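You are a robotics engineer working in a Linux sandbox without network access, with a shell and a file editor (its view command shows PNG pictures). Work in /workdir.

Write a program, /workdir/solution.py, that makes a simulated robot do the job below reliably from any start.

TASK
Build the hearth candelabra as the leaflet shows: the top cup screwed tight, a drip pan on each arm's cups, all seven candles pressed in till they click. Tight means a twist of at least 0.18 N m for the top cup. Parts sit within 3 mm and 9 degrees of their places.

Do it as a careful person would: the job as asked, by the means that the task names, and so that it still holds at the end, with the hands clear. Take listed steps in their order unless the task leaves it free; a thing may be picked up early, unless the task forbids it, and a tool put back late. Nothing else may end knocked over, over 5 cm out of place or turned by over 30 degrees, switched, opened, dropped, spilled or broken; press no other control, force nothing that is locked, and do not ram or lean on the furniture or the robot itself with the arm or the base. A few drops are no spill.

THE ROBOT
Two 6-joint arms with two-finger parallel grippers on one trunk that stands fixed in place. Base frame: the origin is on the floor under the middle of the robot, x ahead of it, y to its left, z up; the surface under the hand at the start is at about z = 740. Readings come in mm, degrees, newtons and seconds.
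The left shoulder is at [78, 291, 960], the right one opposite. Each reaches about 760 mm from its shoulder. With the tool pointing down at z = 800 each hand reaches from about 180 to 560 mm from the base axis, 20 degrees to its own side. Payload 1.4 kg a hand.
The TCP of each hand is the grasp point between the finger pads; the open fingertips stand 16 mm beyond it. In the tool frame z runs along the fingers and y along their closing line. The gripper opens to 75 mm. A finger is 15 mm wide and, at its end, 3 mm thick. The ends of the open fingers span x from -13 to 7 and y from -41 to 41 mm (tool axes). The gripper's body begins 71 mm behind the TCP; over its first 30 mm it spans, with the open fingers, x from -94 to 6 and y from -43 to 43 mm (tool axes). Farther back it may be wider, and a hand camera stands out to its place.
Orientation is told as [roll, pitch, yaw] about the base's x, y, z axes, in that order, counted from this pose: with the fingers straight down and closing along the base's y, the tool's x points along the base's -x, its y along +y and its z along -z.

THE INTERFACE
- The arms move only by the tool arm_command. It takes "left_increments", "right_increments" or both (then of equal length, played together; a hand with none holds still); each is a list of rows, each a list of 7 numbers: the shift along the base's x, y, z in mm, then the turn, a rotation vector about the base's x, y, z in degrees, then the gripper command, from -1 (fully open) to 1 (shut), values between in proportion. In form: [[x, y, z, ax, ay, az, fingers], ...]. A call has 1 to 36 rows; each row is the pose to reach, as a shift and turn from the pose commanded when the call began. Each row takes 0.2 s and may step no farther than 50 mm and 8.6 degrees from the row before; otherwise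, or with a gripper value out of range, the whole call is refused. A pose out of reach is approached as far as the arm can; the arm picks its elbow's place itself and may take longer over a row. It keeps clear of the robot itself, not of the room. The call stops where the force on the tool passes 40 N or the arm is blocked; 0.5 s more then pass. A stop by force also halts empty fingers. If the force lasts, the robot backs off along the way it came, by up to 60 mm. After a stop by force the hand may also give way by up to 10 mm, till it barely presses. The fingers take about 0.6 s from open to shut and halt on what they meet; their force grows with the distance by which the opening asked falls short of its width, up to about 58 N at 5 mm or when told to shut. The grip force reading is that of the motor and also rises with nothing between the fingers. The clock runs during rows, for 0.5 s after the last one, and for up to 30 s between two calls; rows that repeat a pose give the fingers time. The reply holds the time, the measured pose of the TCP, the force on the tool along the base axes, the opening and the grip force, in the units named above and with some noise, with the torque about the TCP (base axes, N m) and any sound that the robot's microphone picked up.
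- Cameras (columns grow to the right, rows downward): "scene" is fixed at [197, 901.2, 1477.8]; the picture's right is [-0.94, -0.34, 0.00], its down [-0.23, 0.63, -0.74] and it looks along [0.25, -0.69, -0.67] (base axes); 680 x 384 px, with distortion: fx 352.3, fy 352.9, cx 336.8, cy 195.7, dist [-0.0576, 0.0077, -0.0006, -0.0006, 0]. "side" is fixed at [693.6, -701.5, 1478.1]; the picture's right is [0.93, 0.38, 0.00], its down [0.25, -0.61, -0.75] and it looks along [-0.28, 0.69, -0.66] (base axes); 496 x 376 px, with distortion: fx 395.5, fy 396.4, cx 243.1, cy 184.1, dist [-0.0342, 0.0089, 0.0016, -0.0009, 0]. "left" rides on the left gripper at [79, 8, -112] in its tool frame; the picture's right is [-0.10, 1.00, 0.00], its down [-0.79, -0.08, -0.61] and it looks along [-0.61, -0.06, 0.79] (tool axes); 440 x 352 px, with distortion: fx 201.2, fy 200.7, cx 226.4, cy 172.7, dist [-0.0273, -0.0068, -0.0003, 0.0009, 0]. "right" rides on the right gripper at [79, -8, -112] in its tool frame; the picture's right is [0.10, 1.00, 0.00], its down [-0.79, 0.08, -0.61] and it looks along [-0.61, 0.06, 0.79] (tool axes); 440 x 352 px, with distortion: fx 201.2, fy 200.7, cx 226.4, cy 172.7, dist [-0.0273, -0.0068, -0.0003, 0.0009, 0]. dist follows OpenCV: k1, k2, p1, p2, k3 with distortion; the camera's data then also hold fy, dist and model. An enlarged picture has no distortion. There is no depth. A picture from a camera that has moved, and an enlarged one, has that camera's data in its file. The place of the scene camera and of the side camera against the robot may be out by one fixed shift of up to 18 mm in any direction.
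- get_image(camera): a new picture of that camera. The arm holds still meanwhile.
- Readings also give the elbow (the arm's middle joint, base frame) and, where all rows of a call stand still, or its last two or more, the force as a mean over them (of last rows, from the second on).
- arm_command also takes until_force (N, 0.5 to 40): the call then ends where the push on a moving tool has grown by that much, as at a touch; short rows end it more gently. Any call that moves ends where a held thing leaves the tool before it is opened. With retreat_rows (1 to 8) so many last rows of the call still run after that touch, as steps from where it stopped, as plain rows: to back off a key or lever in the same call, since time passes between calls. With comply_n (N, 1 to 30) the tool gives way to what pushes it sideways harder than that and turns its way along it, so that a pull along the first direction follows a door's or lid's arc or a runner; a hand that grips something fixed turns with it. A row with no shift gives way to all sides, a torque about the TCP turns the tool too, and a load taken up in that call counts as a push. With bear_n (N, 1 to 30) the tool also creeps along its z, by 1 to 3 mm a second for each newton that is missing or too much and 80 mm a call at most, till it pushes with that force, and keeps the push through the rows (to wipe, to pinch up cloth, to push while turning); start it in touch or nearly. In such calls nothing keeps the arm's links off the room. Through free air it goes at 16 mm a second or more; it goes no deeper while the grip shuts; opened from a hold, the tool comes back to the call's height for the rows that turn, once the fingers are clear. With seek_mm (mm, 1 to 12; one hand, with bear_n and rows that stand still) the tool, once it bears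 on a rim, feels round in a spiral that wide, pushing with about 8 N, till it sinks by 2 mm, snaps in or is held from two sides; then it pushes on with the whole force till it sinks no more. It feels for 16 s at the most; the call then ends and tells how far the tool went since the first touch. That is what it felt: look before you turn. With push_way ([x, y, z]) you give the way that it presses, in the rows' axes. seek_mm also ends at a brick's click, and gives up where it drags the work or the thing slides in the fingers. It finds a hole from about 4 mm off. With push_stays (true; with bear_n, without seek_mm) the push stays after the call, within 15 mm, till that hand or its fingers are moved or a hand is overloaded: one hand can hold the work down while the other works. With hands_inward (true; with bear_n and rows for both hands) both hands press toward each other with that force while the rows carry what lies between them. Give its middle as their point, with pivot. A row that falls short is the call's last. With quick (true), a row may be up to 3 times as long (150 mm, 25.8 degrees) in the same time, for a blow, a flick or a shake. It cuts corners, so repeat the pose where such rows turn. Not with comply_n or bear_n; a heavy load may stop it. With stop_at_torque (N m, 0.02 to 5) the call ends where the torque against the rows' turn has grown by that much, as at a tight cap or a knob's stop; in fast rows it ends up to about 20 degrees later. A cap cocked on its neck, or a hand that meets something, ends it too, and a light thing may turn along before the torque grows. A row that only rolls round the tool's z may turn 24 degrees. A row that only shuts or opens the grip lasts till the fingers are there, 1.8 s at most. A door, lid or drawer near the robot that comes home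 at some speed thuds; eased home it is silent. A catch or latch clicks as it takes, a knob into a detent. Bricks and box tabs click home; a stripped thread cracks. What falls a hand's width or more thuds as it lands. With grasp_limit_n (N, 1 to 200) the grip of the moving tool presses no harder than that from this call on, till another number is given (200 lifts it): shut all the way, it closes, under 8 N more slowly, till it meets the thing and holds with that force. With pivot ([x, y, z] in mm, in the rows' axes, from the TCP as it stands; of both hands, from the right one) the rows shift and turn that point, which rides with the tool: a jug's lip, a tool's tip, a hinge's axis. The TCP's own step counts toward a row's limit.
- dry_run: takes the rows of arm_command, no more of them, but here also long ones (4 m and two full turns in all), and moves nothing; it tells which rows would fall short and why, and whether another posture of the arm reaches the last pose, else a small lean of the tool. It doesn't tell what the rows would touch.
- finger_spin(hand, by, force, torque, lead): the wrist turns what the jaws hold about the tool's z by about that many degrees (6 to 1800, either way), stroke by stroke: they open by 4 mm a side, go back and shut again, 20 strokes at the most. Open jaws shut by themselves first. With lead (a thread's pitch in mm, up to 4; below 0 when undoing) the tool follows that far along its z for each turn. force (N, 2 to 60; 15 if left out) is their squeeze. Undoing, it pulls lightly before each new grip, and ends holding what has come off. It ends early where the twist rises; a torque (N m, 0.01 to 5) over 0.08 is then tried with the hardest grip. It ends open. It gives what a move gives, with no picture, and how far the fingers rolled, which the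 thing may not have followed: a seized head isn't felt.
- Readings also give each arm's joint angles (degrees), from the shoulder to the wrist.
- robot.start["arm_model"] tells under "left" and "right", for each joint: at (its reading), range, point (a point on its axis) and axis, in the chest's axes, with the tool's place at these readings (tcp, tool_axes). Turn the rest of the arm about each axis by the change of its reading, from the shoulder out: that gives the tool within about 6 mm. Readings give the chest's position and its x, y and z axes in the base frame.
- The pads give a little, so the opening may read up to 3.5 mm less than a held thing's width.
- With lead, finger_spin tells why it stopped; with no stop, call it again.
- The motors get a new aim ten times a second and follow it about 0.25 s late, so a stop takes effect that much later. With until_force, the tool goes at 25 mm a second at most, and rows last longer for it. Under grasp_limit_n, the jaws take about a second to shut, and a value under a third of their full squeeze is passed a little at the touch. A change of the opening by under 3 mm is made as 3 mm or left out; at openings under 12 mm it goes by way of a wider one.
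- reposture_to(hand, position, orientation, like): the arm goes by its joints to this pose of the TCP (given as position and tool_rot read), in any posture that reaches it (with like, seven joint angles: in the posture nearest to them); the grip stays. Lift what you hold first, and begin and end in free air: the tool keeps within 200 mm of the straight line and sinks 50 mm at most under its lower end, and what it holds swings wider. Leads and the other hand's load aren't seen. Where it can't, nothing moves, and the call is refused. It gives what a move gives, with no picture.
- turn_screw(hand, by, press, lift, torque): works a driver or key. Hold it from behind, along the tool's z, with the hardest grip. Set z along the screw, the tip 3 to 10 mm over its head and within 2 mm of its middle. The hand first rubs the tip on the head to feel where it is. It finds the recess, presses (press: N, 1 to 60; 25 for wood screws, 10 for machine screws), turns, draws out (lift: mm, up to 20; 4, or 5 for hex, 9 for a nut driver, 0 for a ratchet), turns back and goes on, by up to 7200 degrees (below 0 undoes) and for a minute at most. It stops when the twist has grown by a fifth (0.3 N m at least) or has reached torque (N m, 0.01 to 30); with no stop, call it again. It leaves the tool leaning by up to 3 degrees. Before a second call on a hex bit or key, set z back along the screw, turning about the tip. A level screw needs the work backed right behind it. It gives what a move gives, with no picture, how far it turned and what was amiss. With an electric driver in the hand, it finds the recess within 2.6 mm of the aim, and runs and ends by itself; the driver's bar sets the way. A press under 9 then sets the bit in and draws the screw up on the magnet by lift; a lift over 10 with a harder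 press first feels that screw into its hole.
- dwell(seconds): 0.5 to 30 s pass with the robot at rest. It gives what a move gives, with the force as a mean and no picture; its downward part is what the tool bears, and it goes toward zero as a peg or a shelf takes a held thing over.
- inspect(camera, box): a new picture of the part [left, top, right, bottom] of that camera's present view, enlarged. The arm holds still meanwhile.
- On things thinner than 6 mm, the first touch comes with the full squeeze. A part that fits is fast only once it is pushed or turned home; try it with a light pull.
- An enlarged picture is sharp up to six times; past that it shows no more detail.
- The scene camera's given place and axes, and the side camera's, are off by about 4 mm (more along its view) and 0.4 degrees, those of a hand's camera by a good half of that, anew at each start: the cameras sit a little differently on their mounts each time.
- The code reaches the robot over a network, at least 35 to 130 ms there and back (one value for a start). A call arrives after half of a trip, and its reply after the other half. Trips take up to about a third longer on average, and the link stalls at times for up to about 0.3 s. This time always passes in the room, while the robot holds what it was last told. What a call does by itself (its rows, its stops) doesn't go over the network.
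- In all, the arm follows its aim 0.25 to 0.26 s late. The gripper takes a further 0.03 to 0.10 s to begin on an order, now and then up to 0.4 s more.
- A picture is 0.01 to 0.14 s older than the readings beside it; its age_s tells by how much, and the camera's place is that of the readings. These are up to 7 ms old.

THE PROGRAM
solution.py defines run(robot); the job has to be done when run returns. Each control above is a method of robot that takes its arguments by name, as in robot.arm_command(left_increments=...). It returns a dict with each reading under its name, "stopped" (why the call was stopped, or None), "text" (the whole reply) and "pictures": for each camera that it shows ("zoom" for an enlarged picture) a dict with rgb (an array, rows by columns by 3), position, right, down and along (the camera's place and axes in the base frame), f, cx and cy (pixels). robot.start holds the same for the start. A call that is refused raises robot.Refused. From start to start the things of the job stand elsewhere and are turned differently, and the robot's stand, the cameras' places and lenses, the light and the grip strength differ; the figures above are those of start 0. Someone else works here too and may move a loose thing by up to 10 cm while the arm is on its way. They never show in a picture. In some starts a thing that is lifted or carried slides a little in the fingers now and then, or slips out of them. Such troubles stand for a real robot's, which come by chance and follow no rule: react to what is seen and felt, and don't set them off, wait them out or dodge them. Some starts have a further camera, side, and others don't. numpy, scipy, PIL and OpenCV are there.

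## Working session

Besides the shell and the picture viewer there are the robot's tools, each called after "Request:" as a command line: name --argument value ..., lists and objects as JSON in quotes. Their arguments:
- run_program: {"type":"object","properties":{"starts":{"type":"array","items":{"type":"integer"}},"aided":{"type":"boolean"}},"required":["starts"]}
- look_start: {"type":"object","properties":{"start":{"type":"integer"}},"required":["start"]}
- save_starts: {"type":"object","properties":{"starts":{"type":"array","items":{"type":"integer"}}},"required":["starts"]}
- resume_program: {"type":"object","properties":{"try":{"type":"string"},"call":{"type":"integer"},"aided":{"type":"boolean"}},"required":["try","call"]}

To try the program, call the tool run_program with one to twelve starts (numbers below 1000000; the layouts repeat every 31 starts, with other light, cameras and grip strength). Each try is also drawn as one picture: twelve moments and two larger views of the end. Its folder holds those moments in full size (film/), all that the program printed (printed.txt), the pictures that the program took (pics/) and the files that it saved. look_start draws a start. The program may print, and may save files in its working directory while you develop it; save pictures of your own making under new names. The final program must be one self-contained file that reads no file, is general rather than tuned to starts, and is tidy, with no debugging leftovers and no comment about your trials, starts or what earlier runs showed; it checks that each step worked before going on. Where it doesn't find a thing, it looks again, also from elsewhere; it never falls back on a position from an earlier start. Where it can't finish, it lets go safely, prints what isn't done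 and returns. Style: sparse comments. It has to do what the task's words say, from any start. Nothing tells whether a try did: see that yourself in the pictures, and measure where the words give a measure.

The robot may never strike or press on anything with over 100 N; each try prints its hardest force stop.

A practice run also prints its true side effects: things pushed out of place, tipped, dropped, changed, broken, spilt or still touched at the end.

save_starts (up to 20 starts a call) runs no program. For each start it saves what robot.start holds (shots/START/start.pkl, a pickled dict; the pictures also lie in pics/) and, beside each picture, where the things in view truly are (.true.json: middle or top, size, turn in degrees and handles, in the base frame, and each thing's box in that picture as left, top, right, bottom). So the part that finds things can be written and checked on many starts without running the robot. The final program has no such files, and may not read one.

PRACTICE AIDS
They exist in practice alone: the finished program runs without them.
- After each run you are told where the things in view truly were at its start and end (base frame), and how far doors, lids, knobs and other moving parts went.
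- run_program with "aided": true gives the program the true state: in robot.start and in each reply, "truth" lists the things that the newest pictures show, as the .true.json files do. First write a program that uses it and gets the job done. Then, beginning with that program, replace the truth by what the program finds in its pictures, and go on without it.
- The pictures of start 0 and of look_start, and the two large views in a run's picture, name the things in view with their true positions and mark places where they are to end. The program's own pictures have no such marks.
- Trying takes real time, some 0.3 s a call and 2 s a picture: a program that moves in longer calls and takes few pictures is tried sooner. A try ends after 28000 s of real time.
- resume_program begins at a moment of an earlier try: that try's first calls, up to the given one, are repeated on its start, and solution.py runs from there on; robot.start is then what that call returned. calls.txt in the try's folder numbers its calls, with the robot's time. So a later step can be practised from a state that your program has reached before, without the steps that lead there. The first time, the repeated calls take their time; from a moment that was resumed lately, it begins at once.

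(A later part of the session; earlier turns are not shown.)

```bash
cd /workdir && cat src/d_parts.py src/e_belief.py src/f_hand.py
```

```text
# ---------------------------------------------------------------- the parts and the gripper

TABLE = 740.0
ROD_TOP, ROSETTE_TOP, SLEEVE_HEIGHT, HUB_HEIGHT = 174.0, 36.0, 28.0, 14.0
FLANGE_TOP, SOCKET_TOP, SOCKET_FLOOR = 16.0, 40.0, 18.0
CUP_TOP, CUP_FLOOR, CUP_RADIUS = 41.0, 19.0, 15.7
ARM_SPANS = {"long arm": 135.0, "medium arm": 105.0, "short arm": 75.0}
RACK_HOLES = [vec(52 * i - 78, 52 * j - 26, 6) for i in range(4) for j in range(2)]
FINGER_ROOM = 16.0
ANY_SPIN = range(0, 360, 12)
LEANS = [*range(-60, 61, 5), *range(70, 181, 10)]


def socket_outline(top):
    return [(13, top - 0.5), (12.5, top), (11.25, top), (10.25, top - 1), (10.25, top - 22), (0, top - 22)]


def arm_solids(span):
    solids = [Turned([(7.2, 0), (13.5, 0), (13.5, HUB_HEIGHT), (7.2, HUB_HEIGHT)], hexagon=True)]
    for end in (-1, 1):
        at = (end * span, 0, 0)
        solids += [block((end * 13.5, end * (span - 8)), (-5.65, 5.65), (1.5, 12.2), "x"),
                   Turned([(0, 0), (9, 0), (9, 14), (0, 14)], at, plain=(1, 2)),
                   Turned([(0, 14), (18, 14), (18, FLANGE_TOP), (0, FLANGE_TOP)], at),
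                   Turned([(0, FLANGE_TOP), (13, FLANGE_TOP)] + socket_outline(SOCKET_TOP), at, brass=True)]
    return solids


def hub_solids(span):
    """An arm of which only the middle shows edges."""
    solids = arm_solids(span)[:1]
    for end in (-1, 1):
        solids += [block((end * 13.5, end * 34), (-5.65, 5.65), (1.5, 12.2), "x"),
                   block((end * (span - 13), end * (span + 13)), (-13, 13), (0, SOCKET_TOP))]
    return solids


# The fingers come down `room` wider than the part. With a `skew` they turn it into line as they shut.
Grasp = collections.namedtuple("Grasp", "pose width cost room skew", defaults=(FINGER_ROOM, np.eye(4)))


def grasp(point, width, lean, depth, yaw=0.0, across=0.0, cost=0.0):
    """A hold on a part whose `point` lies `depth` mm beyond the TCP; a steep tool has the best view."""
    return Grasp(tool_pose(point, yaw, lean) @ pose((-across, 0, -depth)), width, cost + min(abs(lean) / 30, 2) ** 2)


def arm_grasps(span):
    """Holds on the bar and across the hub; those are poor from which the near cup hides the rod."""
    rod, solids = np.linspace((0, 30, -10), (0, 30, -140), 14), arm_solids(span)
    grasps = [grasp((x, 0, 9), 12, lean, 10, cost=abs(x - 30) / 40) for x in (-30, 27, 36) for lean in range(-30, 46, 5)]
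    grasps += [grasp((0, 0, 9), 27, lean, 10, yaw, cost=5) for yaw in (-30, 30) for lean in range(0, 46, 5)]
    return [g._replace(cost=g.cost + 1.5 * hidden(rod, apply(g.pose, (80, 0, -112)), solids).mean()) for g in grasps]


def round_grasps(width, length, z, depth):
    """Holds on the side of a round part at a height, and on its ends."""
    ends = [Grasp(spun(spin) @ pose((0, 0, length / 2), about("x", side)) @ pose((0, 0, -6)), length, 4.0)
            for side in (-90, 90) for spin in (0, 6)]
    return [grasp((0, 0, z), width, lean, depth) for lean in LEANS] + ends


def with_skews(grasps, least=0.6):
    """Adds holds with which a part that lies far off and askew is still reached."""
    def skewed(g, angle):
        at = apply(g.pose, (0, 0, 6))
        return g._replace(cost=g.cost + 6, room=30.0, skew=pose(at, about("x", angle)) @ pose(-at))
    return grasps + [skewed(g, angle) for g in grasps if least < abs(g.pose[2, 2]) < 0.8 for angle in (-25, 25)]


def candle_grasps():
    """Holds near the tip, and others for a candle that lies close to something."""
    grasps = [grasp((0, 0, 70), 20, lean, 2 if abs(lean) < 40 else 6) for lean in LEANS if lean < 145]
    lying = [grasp((0, 0, z), 20, lean, 6, cost=1.5) for z in (15, 48, 84) for lean in (-60, 45, 60, 75, 90, 105, 120, 135)]
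    return grasps + with_skews([g._replace(room=10.0) for g in lying], 0.0)


class Kind:
    """A sort of part: its shape, the spins about its z that leave it alike, the tilts it rests at, its grasps.

    Its `core` is the piece by which it is measured in the hand."""

    def __init__(self, name, solids, spins=ANY_SPIN, tilts=(0,), weight=0.0, grasps=(), core=None):
        self.core = Kind(name, core, spins) if core else self
        self.name, self.solids, self.spins, self.round = name, solids, spun(spins), spins is ANY_SPIN
        self.tilts, self.weight, self.grasps = tilts, weight, sorted(grasps, key=lambda g: g.cost)
        self.skin = np.concatenate([e[:, :3] for s in solids for e in s.edges(vec(1e4, 0, 0), 9.0)])
        self.middle = vec(0, 0, self.skin[:, 2].max() / 2)
        self.radius = np.hypot(self.skin[:, 0], self.skin[:, 1]).max()
        self.patches = [s for s in solids if s.brass] or solids
        self.spot = sum(self.patches[0].bounds()) / 2


FOOT = Kind("foot", [
    Turned([(0, 0), (67.3, 0), (70, 2.7), (70, 25.7), (0, 25.7)], plain=(1,)),
    Turned([(0, 25.7), (23.85, 25.7), (23.85, 27.5), (12, ROSETTE_TOP), (0, ROSETTE_TOP)], brass=True, plain=(3,)),
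    Turned([(0, ROSETTE_TOP), (7, ROSETTE_TOP), (7, 153), (4.85, 159), (0, 159)], hexagon=True),
    Turned([(0, 159), (3.9, 159), (3.9, ROD_TOP - 1), (2.95, ROD_TOP), (0, ROD_TOP)])],
    range(0, 360, 60), weight=14.0, grasps=[grasp((0, 0, 122), 14, lean, 0, 30) for lean in range(0, 71, 5)])
SLEEVE = Kind("sleeve", [
    Turned([(8.5, 0), (12, 0), (12.5, 0.5), (12.5, 27.5), (12, SLEEVE_HEIGHT), (8.5, SLEEVE_HEIGHT)], brass=True)],
    tilts=(0, 90), weight=0.6, grasps=with_skews(round_grasps(25, SLEEVE_HEIGHT, 16, 6)))
CUP = Kind("top cup", [
    Turned([(4.2, 0), (15.2, 0), (15.7, 0.5), (15.7, 16.5), (15.2, 17), (13, 17)] + socket_outline(CUP_TOP)
           + [(0, 17), (4.2, 17)], brass=True)],
    tilts=(0, 90, 180), weight=1.3, grasps=with_skews(round_grasps(31, CUP_TOP, 12, 8)))
PAN = Kind("drip pan", [
    Turned([(13.7, 0), (25.2, 0), (26, 0.8), (26, 10), (24.45, 10), (22.5, 7.5), (17, 7.5), (15.5, 9), (13.7, 9)],
           brass=True)],
    tilts=(0, 180), weight=0.9,
    grasps=[grasp((0, 0, 5), 52, lean, 13, across=np.clip(lean / 10, -4, 4)) for lean in range(-30, 51, 5)])
CANDLE = Kind("candle", [Turned([(0, 0), (7.5, 0), (10, 4), (10, 88), (3, 96), (0, 96)])],
              tilts=(0, 90), weight=0.3, grasps=candle_grasps())
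ARMS = [Kind(name, arm_solids(span), (0, 180), weight=1.3 + span / 50, grasps=arm_grasps(span), core=hub_solids(span))
        for name, span in ARM_SPANS.items()]
RACK = Kind("rack", [block((-100, 100), (-48, 48), (0, 28), "xyz")], (0, 180))
FULL_RACK = Kind("full rack", RACK.solids + [Turned(CANDLE.solids[0].outline, hole) for hole in RACK_HOLES], (0, 180))
INVENTORY = {RACK: 1, FOOT: 1, **dict.fromkeys(ARMS, 1), CUP: 1, PAN: 6, SLEEVE: 3, CANDLE: 7}

# Sections of a finger: z, its back edge's x, and how far its inner and outer faces lie outside the opening.
FINGER = np.array([(16, -5, 0, 3), (2, -18, 0, 5.5), (-11, -29, 0, 7.6), (-39, -62, 1, 19.5), (-54, -99, 3, 27),
                   (-72, -99, 4.5, 31)], float)
FINGER_OUTLINE = [[(6, 3, 14.7), (6, 7.6, -11), (6, 19.85, -40.3)], [(6, 0.3, 15.7), (6, 2.5, 15.7)],
                  [(5.5, 0, 15.7), (-4.6, 0, 15.7), (-17.3, 0, 1.8), (-33, 0, -22.3)]]


@functools.lru_cache(None)
def gripper_solids(width):
    """What of the gripper the hand camera sees; the fingers' outline holds at full opening."""
    solids = [block((-99, 9), (-width / 2 - 31, width / 2 + 31), (-190, -58))]
    for sign in (-1, 1):
        def place(points):
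            return (np.array(points, float) + [0, width / 2, 0]) * [1, sign, 1]
        rings = [[(x, y, z) for x in (back, 6) for y in (inner, outer)] for z, back, inner, outer in FINGER]
        solids += [Convex(place(rings[0] + rings[1] + rings[2]), map(place, FINGER_OUTLINE)),
                   Convex(place(rings[2] + rings[3] + rings[4] + rings[5]))]
    return solids


@functools.lru_cache(None)
def gripper_spheres(side, width):
    """Centres (tool frame) and radii of spheres that cover the gripper with some room to spare."""
    balls = []
    for z in (16, 9, 2, -6, -14, -24, -34, -44, -54, -66):
        back, inner, outer = (np.interp(-z, -FINGER[:, 0], FINGER[:, k]) for k in (1, 2, 3))
        for x in np.linspace(back, 6, int((6 - back) / 11) + 2):
            balls += [(x, s * (width / 2 + y), z, max(0, -z / 25)) for s in (-1, 1) for y in (inner, outer)]
    balls += [(x, y, -81, 14) for x in np.linspace(-85, -3, 7) for y in np.linspace(-36, 36, 6)]
    balls += [(-85, 0, -98, 22), (84, 8 * SIDE[side], -120, 21)] + [(-44, 0, z, 35) for z in range(-100, -170, -20)]
    balls += [(x, 8 * SIDE[side], -122, 10) for x in range(-10, 75, 10)]
    return np.array(balls, float)


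def camera_mount(side):
    s = SIDE[side]
    u, _, vt = np.linalg.svd(np.array([[-0.0977 * s, 0.9952, 0], [-0.7871, -0.0773 * s, -0.612],
                                       [-0.609, -0.0598 * s, 0.7909]]).T)
    return pose((79.5, 7.8 * s, -112.2), u @ vt)
# ---------------------------------------------------------------- where things and hands really are

class Offsets:
    """Six estimated joint angles."""

    def __init__(self):
        self.value = np.zeros(6)

    def correct(self, error):
        self.value = self.value + error


class Frame:
    """An estimated pose T on a parent (a frame or a hand); its errors are a shift and a turn in the parent's axes."""

    def __init__(self, T, parent=None):
        self.T, self.parent = T, parent

    @property
    def pose(self):
        return self.T if self.parent is None else self.parent.pose @ self.T

    def correct(self, error):
        self.T = pose(self.T[:3, 3] + error[:3], turn(error[3:]) @ self.T[:3, :3])

    def errors(self, point):
        """How the errors of each block shift and turn a point that rides on this frame."""
        R = np.eye(3) if self.parent is None else self.parent.pose[:3, :3]
        own = np.c_[np.r_[R, np.zeros((3, 3))], twists(self.pose[:3, 3], R.T, point)]
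        return [(self, own)] + (self.parent.errors(point) if self.parent else [])


class Thing(Frame):
    """A part; `seat` is where it was put in the candelabra, and `home` tells that it sits there as it should.

    `tries` lists the hands and tool turns with which it was taken up since it was last put down well,
    and `origin` is where it last lay on the table."""

    def __init__(self, kind, T=np.eye(4)):
        super().__init__(T)
        self.kind, self.seat, self.home, self.tries, self.origin = kind, None, False, [], None

    @property
    def middle(self):
        return apply(self.pose, self.kind.middle)

    @property
    def root(self):
        return self.parent.root if isinstance(self.parent, Thing) else self

    @property
    def upright(self):
        return self.pose[2, 2] > 0.95

    def failures_with(self, hand, poses):
        """How often each tool pose has been tried on it, or one much like it."""
        return sum((poses[:, :3, :3] * R).sum((1, 2)) > 2.9 for tried, R in self.tries if tried is hand)


def twists(origins, axes, point):
    """How a point shifts and turns for each degree about each of the axes."""
    return np.r_[np.radians(np.cross(axes, point - origins)).T, axes.T]


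class Belief:
    """A Kalman filter over blocks of six numbers, each an Offsets or a Frame."""

    def __init__(self):
        self.blocks, self.covariance = [], np.zeros((0, 0))

    def span(self, block):
        if block not in self.blocks:
            self.blocks.append(block)
            self.covariance = np.pad(self.covariance, (0, 6))
        first = 6 * self.blocks.index(block)
        return slice(first, first + 6)

    def doubt(self, block, sigma, keep=0.0):
        """Keeps only a share of what is known about a block, and adds fresh doubt."""
        span, keep = self.span(block), np.broadcast_to(keep, 6)
        self.covariance[span] *= keep[:, None]
        self.covariance[:, span] *= keep
        self.covariance[span, span] += np.diag(np.broadcast_to(sigma, 6) ** 2.0)

    def matrix(self, terms):
        spans = [self.span(block) for block, _ in terms]
        H = np.zeros((6, len(self.covariance)))
        for span, (_, J) in zip(spans, terms):
            H[:, span] += J
        return H

    def spread(self, terms):
        H = self.matrix(terms)
        return H @ self.covariance @ H.T

    def update(self, terms, innovation, information, gate=np.inf):
        """Takes a measurement in, unless it is more surprising than `gate` allows."""
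        H = self.matrix(terms)
        across = self.covariance @ H.T
        weight = np.linalg.solve(information @ H @ across + np.eye(6), information)
        if innovation @ weight @ innovation > gate:
            return False
        self.covariance -= across @ weight @ across.T
        self.covariance = (self.covariance + self.covariance.T) / 2
        for block, error in zip(self.blocks, (across @ weight @ innovation).reshape(-1, 6)):
            block.correct(error)
        return True
# ---------------------------------------------------------------- one arm with its gripper and camera

FRICTION = vec(0.42, 1.6, 1.45, 1.6, 1.25, 0.72)
SAG = vec(0, 0.25, 0.15, 0.1, 0, 0)
STIFFNESS = vec(1300, 1300, 1300, 175, 175, 175)
SHAKE = FRICTION * [1, 1, -1, 1, 1, 1]
BIAS_LIMIT = vec(0.25, 0.7, 0.7, 1.0, 1.0, 0.5)
PLAY = vec(0.15, 0.15, 0.15, 0.25, 0.25, 0.25)


class Trouble(Exception):
    """A step did not go as it should."""


def reading(reply, side):
    R = Rotation.from_euler("xyz", reply[side + "_tool_rot"], degrees=True).as_matrix()
    return pose(reply[side + "_position"], R @ TOOL_DOWN)


def swings(first, last, count):
    return np.repeat(np.linspace(first, last, count) * (-1.0) ** np.arange(count), 2)


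class Hand:
    """Poses are in the table's frame; `q` holds the joint angles as the motors read them."""

    def __init__(self, robot, belief, side):
        self.robot, self.belief, self.side = robot, belief, side
        self.offsets, self.play = Offsets(), Offsets()
        self.base, self.camera = Frame(pose(shoulder(side))), Frame(camera_mount(side), self)
        belief.doubt(self.offsets, vec(0.3, 1, 1, 3, 2, 3))
        belief.doubt(self.play, PLAY)
        belief.doubt(self.base, vec(8, 8, 8, 0.6, 0.6, 0.5))
        belief.doubt(self.camera, vec(2.5, 2.5, 2.5, 0.2, 0.2, 0.2))
        self.command = reading(robot.start, side)
        self.q = joints_for(side, self.command)
        self.width, self.opening = robot.start[side + "_gripper_width"], 75.0
        self.held, self.held_width = None, 0.0
        self.bias, self.reply, self.heard = np.zeros(6), robot.start, ""
        self.lens, self.table_tint = robot.start["pictures"][side], None

    # -- geometry

    @property
    def stand(self):
        return self.base.T @ pose(-shoulder(self.side))

    def links(self, q):
        origins, axes, T = links(self.side, q + self.offsets.value + self.play.value)
        stand = self.stand
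        return apply(stand, origins), axes @ stand[:3, :3].T, stand @ T

    def joints(self, T):
        return joints_for(self.side, inv(self.stand) @ T) - self.offsets.value - self.play.value

    @property
    def pose(self):
        return self.links(self.q)[2]

    def spheres(self, q, width, load=None):
        """Spheres (x, y, z, radius) round the gripper, wrist and forearm, and round points held in the tool frame."""
        origins, axes, T = self.links(q)
        own = gripper_spheres(self.side, round(width))
        if load is not None:
            own = np.r_[own, np.c_[load, np.zeros(len(load))]]
        arm = np.r_[[(0, 0, 0, 0, 1, 0)] * 2, [(0, 0, 0, 1 - k, k, 0) for k in (0, 0.5, 1)],
                    [(0, 0, 1 - k, k, 0, 0) for k in np.arange(6) / 6]] @ origins
        arm[..., :2, :] += axes[..., 4:5, :] * [[25], [55]]
        centres = np.concatenate([apply(T, own[:, :3]), arm], -2)
        radii = np.r_[own[:, 3], [38] * 2, [42] * 3, [45] * 6]
        return np.concatenate([centres, np.broadcast_to(radii[:, None], centres.shape[:-1] + (1,))], -1)

    def errors(self, point):
        joints = twists(*self.links(self.q)[:2], point)
        return [(self.offsets, joints), (self.play, joints)] + self.base.errors(point)

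    # -- calls

    def call(self, control, **arguments):
        reply = getattr(self.robot, control)(**arguments)
        self.heard += str(reply.get("heard") or "")
        return reply

    def take(self, reply):
        self.reply, self.width = reply, reply[self.side + "_gripper_width"]
        q = joints_for(self.side, reading(reply, self.side))
        keep = np.exp(-np.abs(q - self.q) / 8 - np.minimum(np.abs(q - self.q), 0.3))
        self.play.value = self.play.value * keep
        self.belief.doubt(self.play, PLAY * np.sqrt(1 - keep ** 2), keep)
        self.q = q
        fell_short = "out of reach" in reply["text"]
        if reply["stopped"] or fell_short:
            self.command = reading(reply, self.side)
        if self.dropped:
            raise Trouble(f"the {self.held.kind.name} slipped out of the fingers")
        if fell_short:
            self.resync()
            raise Trouble(f"the {self.side} arm is at the end of its reach")

    @property
    def dropped(self):
        return self.held is not None and self.width < self.held_width / 2

    def droop(self, q, weight):
        """How far the joints give to a downward load at the tool."""
        origins, axes, T = links(self.side, q)
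        return -weight * np.cross(axes, T[..., None, :3, 3] - origins)[..., 2] / STIFFNESS

    def send(self, aims, push=0.0, **options):
        """Plays joint aims as rows, allowing for the load and a downward push; False where they stop at a torque."""
        weight = (self.held.kind.weight if self.held else 0.0) - push
        aims = np.clip([q - SAG - self.bias - self.droop(q, weight) for q in aims], *JOINT_RANGE.T)
        poses = list(links(self.side, aims)[2])
        while poses:
            rows, start, last = [], self.command, self.command
            while poses and len(rows) < 36 and (not rows or np.linalg.norm(rows[-1][3:6]) < 150):
                step = twist_to(last, np.zeros(3), poses[0])
                excess = max(np.linalg.norm(step[:3]) / 100, np.linalg.norm(step[3:]) / 20)
                last = displaced(last, np.zeros(3), step / excess) if excess > 1 else poses.pop(0)
                rows.append([*map(float, twist_to(start, np.zeros(3), last)), 1 - self.opening / 37.5])
            reply = self.call("arm_command", **{self.side + "_increments": rows}, quick=True, **options)
            self.command = last
            self.take(reply)
            if reply["stopped"] and "stop_at_torque" in options:
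                return False
            if reply["stopped"]:
                raise Trouble(f"the {self.side} arm was stopped: {reply['stopped']}")
        return True

    def resync(self):
        """Restates the commanded pose, which a row that fell short changes without notice."""
        angles = Rotation.from_matrix(self.command[:3, :3] @ TOOL_DOWN).as_euler("xyz", degrees=True)
        with contextlib.suppress(self.robot.Refused):
            self.take(self.call("reposture_to", hand=self.side, position=self.command[:3, 3].tolist(),
                                orientation=angles.tolist(), like=self.reply[self.side + "_joint angles"]))

    def follow(self, path, rest=2, **options):
        """Runs along joint positions, leading each joint by its friction."""
        path = np.array([self.q, *path])
        lead = 0.82 * FRICTION * np.clip(np.diff(path, axis=0) / 0.02, -1, 1)
        aims = list(path[1:] + lead)
        return self.send(aims + [aims[-1]] * rest + [path[-1]], **options)

    def line(self, T, step=8.0):
        """Joint positions along the straight way to a pose, as far as the arm reaches."""
        start = self.pose
        shift, spin = T[:3, 3] - start[:3, 3], rotvec_of(T[:3, :3] @ start[:3, :3].T)
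        count = int(max(np.linalg.norm(shift), 3 * np.linalg.norm(spin)) / step) + 1
        path = (self.joints(pose(start[:3, 3] + k * shift, turn(k * spin) @ start[:3, :3]))
                for k in np.arange(1, count + 1) / count)
        return list(itertools.takewhile(lambda q: joint_margin(q) > -0.5, path)) or [self.q]

    def slide(self, T, step=8.0, **options):
        return self.follow(self.line(T, step), **options)

    def settle(self, T, tolerance=1.0, tries=3, vigour=1.4):
        """Shakes the joints loose round a pose, ever less, so that friction leaves them close to it."""
        for _ in range(tries):
            q = self.joints(T)
            if joint_margin(q) < -0.5:
                raise Trouble("a pose is out of reach")
            self.send([q + k * SHAKE for k in swings(vigour, 0.6, 8)] + [q])
            self.bias = np.clip(self.bias + 0.5 * (self.q - q), -BIAS_LIMIT, BIAS_LIMIT)
            if apart(self.pose, T) < tolerance:
                break

    def reach(self, T, tolerance, step=8.0):
        self.slide(T, step)
        if tolerance < apart(self.pose, T) < 22:
            self.settle(T, tolerance, 2)
        if apart(self.pose, T) > 15:
            raise Trouble("something is in the hand's way")

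    def fingers(self, opening, **options):
        self.opening = float(np.clip(opening, 0, 75))
        rows = [[0, 0, 0, 0, 0, 0, 1 - self.opening / 37.5]] * 3
        self.take(self.call("arm_command", **{self.side + "_increments": rows}, **options))

    # -- pictures

    def view(self):
        return self.placed(self.call("get_image", camera=self.side)["pictures"][self.side])

    def zoom(self, points, margin):
        """An enlarged picture round some points, or None where they are out of view."""
        p = apply(inv(self.camera.pose), points)
        size = vec(*np.shape(self.lens["rgb"])[1::-1])
        uv = vec(self.lens["cx"], self.lens["cy"]) + self.lens["f"] * p[:, :2] / np.maximum(p[:, 2:], 1)
        inside = (p[:, 2] > 20) & ((uv > 0) & (uv < size)).all(1)
        if inside.mean() < 0.3:
            return None
        p, uv = p[inside], uv[inside]
        middle, room = (uv.min(0) + uv.max(0)) / 2, np.ptp(uv, axis=0) + 2 * margin * self.lens["f"] / p[:, 2].mean()
        room = size * np.clip((room / size).max(), 1 / 6, 0.995)
        corner = np.clip(middle - room / 2, 0, size - room - 0.5)
        reply = self.call("inspect", camera=self.side, box=[float(v) for v in (*corner, *(corner + room))])
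        return self.placed(reply["pictures"]["zoom"])

    def placed(self, data):
        pic = Picture(data)
        pic.T = self.camera.pose
        return pic
```

```bash
cd /workdir && cat src/g_space.py src/h_bench.py
```

```text
# ---------------------------------------------------------------- clearance and routes

FAR = 40.0
LEVER = vec(7, 7, 6, 4, 3.5, 2.2)
PLATE = [block((-133, 133), (-455, 455), (-38, 38))], pose((42, 0, 822))
STAND = [(PLATE[1], PLATE[0][0].bounds()[1], 0.0), (pose((0, 0, 1200)), vec(0, 0, 350), 55.0)]
STAND += [(pose(shoulder(side) - 30 * UP), vec(0, 0, 80), 62.0) for side in SIDE]


class Space:
    """Obstacles as boxes with rounded upright edges: (pose, half sizes, radius)."""

    def __init__(self, things, extra=()):
        self.boxes = STAND + list(extra)
        for thing in things:
            for solid in thing.kind.solids:
                low, high = solid.bounds()
                radius = solid.radius if isinstance(solid, Turned) else 0.0
                self.boxes.append((thing.pose @ pose((low + high) / 2), (high - low) / 2 - [radius, radius, 0], radius))
        self.middles = np.array([T[:3, 3] for T, _, _ in self.boxes])
        self.extents = np.array([np.abs(T[:3, :3]) @ (half + [r, r, 0]) for T, half, r in self.boxes]) + FAR

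    def clearance(self, spheres):
        """The least gap for each set of spheres (x, y, z, radius); fingertips may come nearer to the table."""
        flat = spheres.reshape(-1, 4)
        x, y, z, r = flat.T.copy()
        gap = np.minimum((z - r - TABLE) * np.where(r < 0.5, 4, 1), FAR)
        low, high = vec(*((c - r).min() for c in (x, y, z))), vec(*((c + r).max() for c in (x, y, z)))
        for i in np.flatnonzero(((self.middles + self.extents > low) & (self.middles - self.extents < high)).all(1)):
            (T, half, radius), middle, extent = self.boxes[i], self.middles[i], self.extents[i]
            k = np.flatnonzero(np.abs(x - middle[0]) - r < extent[0])
            k = k[(np.abs(y[k] - middle[1]) - r[k] < extent[1]) & (np.abs(z[k] - middle[2]) - r[k] < extent[2])]
            dx, dy, above = (np.abs((flat[k, :3] - middle) @ T[:3, :3]) - half).T
            side = np.hypot(np.maximum(dx, 0), np.maximum(dy, 0)) + np.minimum(np.maximum(dx, dy), 0) - radius
            distance = np.hypot(np.maximum(side, 0), np.maximum(above, 0)) + np.minimum(np.maximum(side, above), 0)
            gap[k] = np.minimum(gap[k], distance - r[k])
        return gap.reshape(spheres.shape[:-1]).min(-1)


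def between(a, b, step):
    """Joint positions after a up to b, about `step` mm apart at the tool."""
    count = int(np.linalg.norm((b - a) * LEVER) / step) + 1
    return list(a + (b - a) * np.arange(1, count + 1)[:, None] / count)


def waypoints(hand, goal, count, rng):
    ends, poses = [hand.pose, hand.links(goal)[2]], []
    for T in ends:
        poses += [shifted(T, UP * rise) @ pose((0, 0, -back))
                  for rise, back in ((25, 0), (60, 0), (120, 0), (200, 0), (0, 50), (30, 110))]
    for _ in range(count):
        k = rng.choice([0, 1, rng.random()])
        p = ends[0][:3, 3] * (1 - k) + ends[1][:3, 3] * k + rng.normal(0, 70, 3)
        p[2] = rng.uniform(TABLE + 90, TABLE + 360)
        R = ends[round(k)][:3, :3]
        if rng.random() < 0.6:
            R = tool_pose(p, bearing(p - shoulder(hand.side)) + rng.normal(0, 35), rng.uniform(0, 70))[:3, :3]
        poses.append(pose(p, R))
    lifted = [q - vec(0, up, 0, 0, 0, 0) for q in (hand.q, goal) for up in (5, 12, 24)]
    return [q for q in [*lifted, *hand.joints(np.array(poses))] if joint_margin(q) > 3]


def route(hand, goal, space, margin):
    """Joint positions that lead to the goal and keep the margin, except close to both ends; None if there are none."""
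    load = apply(hand.held.T, hand.held.kind.skin) if hand.held else None
    width = max(hand.width, hand.opening)
    ends = hand.spheres(np.array([hand.q, goal]), width, load)
    at_ends = space.clearance(ends) - 1.5

    def free(qs):
        spheres = hand.spheres(np.array(qs), width, load)
        away = np.linalg.norm(spheres[:, None, :4, :3] - ends[:, :4, :3], axis=3).max(2)
        return space.clearance(spheres) > np.minimum(margin, (at_ends + 0.2 * np.maximum(away - 25, 0)).min(1))

    rng = np.random.default_rng(0)
    for count in (30, 150):
        extra = waypoints(hand, goal, count, rng)
        nodes = np.array([hand.q, goal] + [q for q, ok in zip(extra, free(extra + [goal])) if ok])
        cost, checked = np.linalg.norm((nodes[:, None] - nodes) * LEVER, axis=2) + 30, set()
        for _ in range(10 * count):
            before = dijkstra(cost, indices=1, return_predecessors=True)[1]
            if before[0] < 0:
                break
            chain = [0]
            while chain[-1] != 1:
                chain.append(before[chain[-1]])
            for a, b in zip(chain, chain[1:]):
                if (a, b) not in checked and not free(between(nodes[a], nodes[b], 14)).all():
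                    cost[a, b] = cost[b, a] = 0
                    break
                checked.add((a, b))
            else:
                return nodes[chain]
    return None
# ---------------------------------------------------------------- what is on the table, and how to get at it

# Doubts about a pose: three shifts and three turns, in the axes of what it rests on.
ON_TABLE = vec(10, 10, 0.15, 0.1, 0.1, 5)
IN_HAND = vec(2, 0.5, 2, 1.5, 3, 1.5)
SEATED = vec(0.5, 0.5, 0.5, 1.2, 1.2, 2)
SHIFTED = vec(12, 12, 0, 0, 0, 10)
JOLTED = vec(12, 12, 4, 8, 8, 10)
MOVED = vec(40, 40, 0, 0, 0, 15)
SLID = vec(7, 0.5, 7, 4, 10, 4)
SWUNG = vec(1.5, 0.5, 1.5, 1, 28, 1)
PERCHED = vec(1, 1, 15, 3, 3, 4)

Plan = collections.namedtuple("Plan", "merit hand grasp spin take")


class Target:
    """Poses, on a holder or on the table, where a thing may be let go; it comes down to them from the height `hover`."""

    def __init__(self, holder, places, hover, costs=0.0, push=0.0):
        self.holder, self.hover, self.push = holder, hover, push
        self.costs = np.broadcast_to(costs, places.shape[:-2]).ravel()
        self.places = places.reshape(-1, 4, 4)

    @property
    def frame(self):
        return self.holder.pose if self.holder else np.eye(4)


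def at_height(T, z):
    return raised(T, z - T[2, 3])


def hover_over(thing, T):
    """How far above a grasp the fingertips are clear of the thing."""
    return np.maximum(apply(thing.pose, thing.kind.skin)[:, 2].max() - T[..., 2, 3] + 24, 40)


def lacking(hand, poses, opening):
    """How far tool poses have to be raised for the fingertips to clear the table."""
    tips = apply(poses, gripper_spheres(hand.side, round(opening))[:12, :3])
    return np.maximum(TABLE + 2.5 - tips[..., 2].min(-1), 0)


def resting(kind, T):
    """The pose in which a part comes to rest on the table when it is let go at T."""
    axis = T[:3, 2]
    level = UP * np.sign(axis[2]) if abs(axis[2]) > 0.7 or 90 not in kind.tilts else unit(axis * [1, 1, 0])
    T = displaced(T, kind.middle, np.r_[0, 0, 0, rotvec_of(align(axis, level))])
    return raised(T, TABLE - apply(T, kind.skin)[:, 2].min())


def against(frame, other, point):
    """How the errors of each block move a point of one frame against another frame."""
    return frame.errors(point) + [(block, -J) for block, J in other.errors(point)]


class Bench:
    """Both hands and what is known of the things on the table."""

    def __init__(self, robot):
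        self.belief = Belief()
        self.hands = [Hand(robot, self.belief, side) for side in SIDE]
        self.things, self.lost, self.walls, self.table_edges = [], [], [], None

    def add(self, kind, T, parent=None, sigma=ON_TABLE):
        thing = Thing(kind)
        self.attach(thing, T, parent, sigma)
        thing.tries = next((t.tries for t in self.lost[::-1] if t.kind is kind and apart(t.pose, T) < 30), [])
        self.things.append(thing)
        return thing

    def attach(self, thing, T, parent=None, sigma=ON_TABLE):
        thing.T, thing.parent = T if parent is None else inv(parent.pose) @ T, parent
        self.belief.doubt(thing, sigma)

    def forget(self, thing):
        self.things = [t for t in self.things if t is not thing and t.root is not thing]
        self.lost += [thing] * bool(thing.tries and thing.parent is None)

    def of(self, kind):
        return [t for t in self.things if t.kind is kind]

    def missing(self):
        return {kind for kind, count in INVENTORY.items() if len(self.of(kind)) < count}

    @property
    def latest(self):
        """The hand that moved last."""
        return max(self.hands, key=lambda hand: hand.reply["t"])

    def other(self, hand):
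        return self.hands[hand is self.hands[0]]

    def space(self, without=(), other=None, ghosts=()):
        extra = list(self.walls)
        if other:
            balls = other.spheres(other.q, other.width)
            balls = np.r_[balls[balls[:, 3] > 20], [[*apply(other.pose, (-35, 0, -35)), 68]]]
            extra += [(pose(b[:3]), vec(0, 0, b[3]), b[3]) for b in balls]
        return Space([t for t in self.things if t.parent not in self.hands and t not in without] + list(ghosts), extra)

    def on_table(self, points, margin):
        return (np.asarray(points)[..., :2] @ self.table_edges[:, :2].T + self.table_edges[:, 2]).max() < -margin

    # -- seeing

    def blockers(self, hand, pic, thing=None):
        near = [t for t in self.things if t is not thing and pic.sees(apply(t.pose, t.kind.skin), -20).any()]
        return [(gripper_solids(round(hand.width)), hand.pose)] + [(t.kind.solids, t.pose) for t in near]

    def believe(self, pic, terms, T, pivot, fit):
        ray = apply(T, pivot) - pic.eye
        floor = np.diag(vec(0.1, 0.1, 0.1, 0.25, 0.25, 0.25) ** 2)
        floor[:3, :3] += np.outer(ray, ray) * max(0.003, 0.9 / fit.count) ** 2
        information = np.linalg.solve(np.eye(6) + fit.information @ floor, fit.information)
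        return self.belief.update(terms, twist_to(T, pivot, fit.T), information, gate=45)

    def sight(self, hand, thing, solids, skin, loose):
        """Fits a thing to a close picture of a piece of its skin; gives the support and a call that takes the fit in."""
        T, pivot = thing.pose, (skin.min(0) + skin.max(0)) / 2
        terms = against(thing, hand.camera, apply(T, pivot))
        spread = self.belief.spread(terms) + sum(J * loose.get(block, 0) ** 2 @ J.T for block, J in terms)
        pic = hand.zoom(apply(T, skin), 3 + 2 * deviation(spread))
        if pic is None:
            return 0.0, None
        fit = locate(pic, solids, T, pivot, spread, self.blockers(hand, pic, thing) + [PLATE], thing.kind.round)
        return fit.support, functools.partial(self.believe, pic, terms, T, pivot, fit)

    def measure(self, hand, thing, loose=None, around=None, least=0.45):
        """Looks closely at a thing, or at the piece of it round a point of its own; False if it isn't there.

        After a poor fit it looks again, with the doubts of `loose` about blocks that may have moved."""
        model = thing.kind.core if thing is hand.held else thing.kind
        skin = model.skin if around is None else model.skin[np.linalg.norm(model.skin - around, axis=1) < 45]
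        support, accept = self.sight(hand, thing, model.solids, skin, {})
        if support > 0.62:
            if accept():
                return True
            support = 0.0
        if accept and loose:
            better, accept_better = self.sight(hand, thing, model.solids, skin, loose)
            if better > max(support, least) + 0.06:
                for block, sigma in loose.items():
                    self.belief.doubt(block, sigma, 1.0)
                return accept_better()
        return support > least and accept()

    def loosen(self):
        """Adds some doubt to all that is known, so that a wrong fit can be outweighed."""
        for hand in self.hands:
            self.belief.doubt(hand.offsets, 0.3, 1.0)
            self.belief.doubt(hand.base, vec(2, 2, 2, 0.1, 0.1, 0.1), 1.0)
        for thing in self.things:
            if thing.parent is None:
                self.belief.doubt(thing, vec(3, 3, 0, 0, 0, 1), 1.0)

    def calibrate(self, hand):
        """Finds the camera's place on the gripper from the outline of the open fingers."""
        T, pivot = hand.pose, vec(0, 0, 0)
        terms = against(hand, hand.camera, T[:3, 3])
        pic = hand.zoom(apply(T, [(6, -42, 16), (6, 42, 16), (6, -50, -25), (6, 50, -25)]), 4)
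        fit = locate(pic, gripper_solids(75), T, pivot, self.belief.spread(terms))
        return fit.support > 0.5 and self.believe(pic, terms, T, pivot, fit)

    # -- moving

    def is_free(self, hand, T, margin):
        q = hand.joints(T)
        return joint_margin(q) > 1 and self.space(other=self.other(hand)).clearance(hand.spheres(q, 75)) > margin

    def travel(self, hand, T, margin=25.0):
        goal = hand.joints(T)
        if joint_margin(goal) < 0:
            raise Trouble("a pose is out of reach")
        for room in (margin, margin / 2):
            nodes = route(hand, goal, self.space(other=self.other(hand)), room)
            if nodes is not None:
                break
        else:
            raise Trouble("there is no free way")
        path = []
        for a, b in zip(nodes, nodes[1:]):
            steps = between(a, b, 30)
            path += [(a + steps[0]) / 2] + steps[:-1] + [b + (a - b) / len(steps) * k for k in (0.5, 0.15, 0)]
        hand.bias *= 0.5
        hand.follow(path)
        hand.resync()

    def park(self, hand):
        T = tool_pose((250, 520 * SIDE[hand.side], TABLE + 250), 35 * SIDE[hand.side], 15)
        if apart(hand.pose, T) > 40:
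            self.travel(hand, T)

    # -- planning

    def merits(self, hand, poses, rises, opening, space):
        """How good each tool pose is to come down to from so far above; zero at best."""
        q = hand.joints(raised(poses[:, None], np.reshape(rises, (-1, 1)) * [0, 0.5, 1]))
        margin, merits = joint_margin(q).min(1), np.full(len(poses), -np.inf)
        k = np.flatnonzero(margin > 3)
        if len(k):
            gap = space.clearance(hand.spheres(q[k], opening)).min(1)
            merit = np.minimum(margin[k] / 12, 1) + 2 * np.sqrt(np.clip(gap / 10, 0, 1)) - 3
            # A stretched elbow doesn't settle well.
            merit -= np.maximum(55 - q[k, 0, 2], 0) / 50 + np.abs(q[k, 0, 4:]) @ [0.003, 0.001]
            merits[k] = np.where(gap > 2.5, merit, -np.inf)
        return merits

    def takes(self, hand, thing, grasp, space):
        """The tool's poses for a grasp at each spin of the part, kept clear of the table, and their merits."""
        opening, skin = grasp.width + grasp.room, apply(thing.pose, thing.kind.skin)
        poses = thing.pose @ thing.kind.spins @ grasp.skew @ grasp.pose
        lacks = lacking(hand, poses, opening)
        poses, rises = raised(poses, lacks), hover_over(thing, poses)
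        merits = self.merits(hand, poses, rises, opening, space) - thing.failures_with(hand, poses)
        merits -= 2 * hidden((raised(poses, rises) @ hand.camera.T)[:, :3, 3], skin[skin[:, 0].argmin()], *PLATE)
        return poses, np.where(lacks < 5, merits, -np.inf)

    def puts(self, hand, target, grip, width, space):
        poses = target.frame @ target.places @ grip
        lacks, rises = lacking(hand, poses, width + FINGER_ROOM), target.hover - target.places[:, 2, 3]
        merits = self.merits(hand, raised(poses, lacks), rises, width + FINGER_ROOM, space) - target.costs
        merits = np.where(lacks < 7, merits - lacks / 4, -np.inf)
        k = np.flatnonzero(merits > -np.inf)
        if target.push and len(k):
            q = hand.joints(poses[k])
            q += hand.droop(q, target.push)
            room = np.minimum(Space([]).clearance(hand.spheres(q, width)), 4 * joint_margin(q))
            merits[k] -= np.clip(2 - room / 10, 0, 3)
        return merits

    def plan(self, thing, target=None, ghosts=(), without=(), slack=0.3):
        """The best way to take a thing, so that it can be let down at the target if there is one; or None."""
        best = Plan(-np.inf, None, None, None, None)
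        here, there = self.space(without, ghosts=ghosts), self.space([thing, *without], ghosts=ghosts)
        for grasp, hand in itertools.product(thing.kind.grasps, self.hands):
            if best.hand and best.merit > -grasp.cost - slack:
                break
            poses, merits = self.takes(hand, thing, grasp, here)
            k = merits.argmax()
            merit, spin = merits[k] - grasp.cost, thing.kind.spins[k] @ grasp.skew
            if target and merit > best.merit:
                merit += self.puts(hand, target, inv(thing.pose @ spin) @ poses[k], grasp.width, there).max()
            if merit > best.merit:
                best = Plan(merit, hand, grasp, spin, poses[k])
        return best if best.hand else None
```

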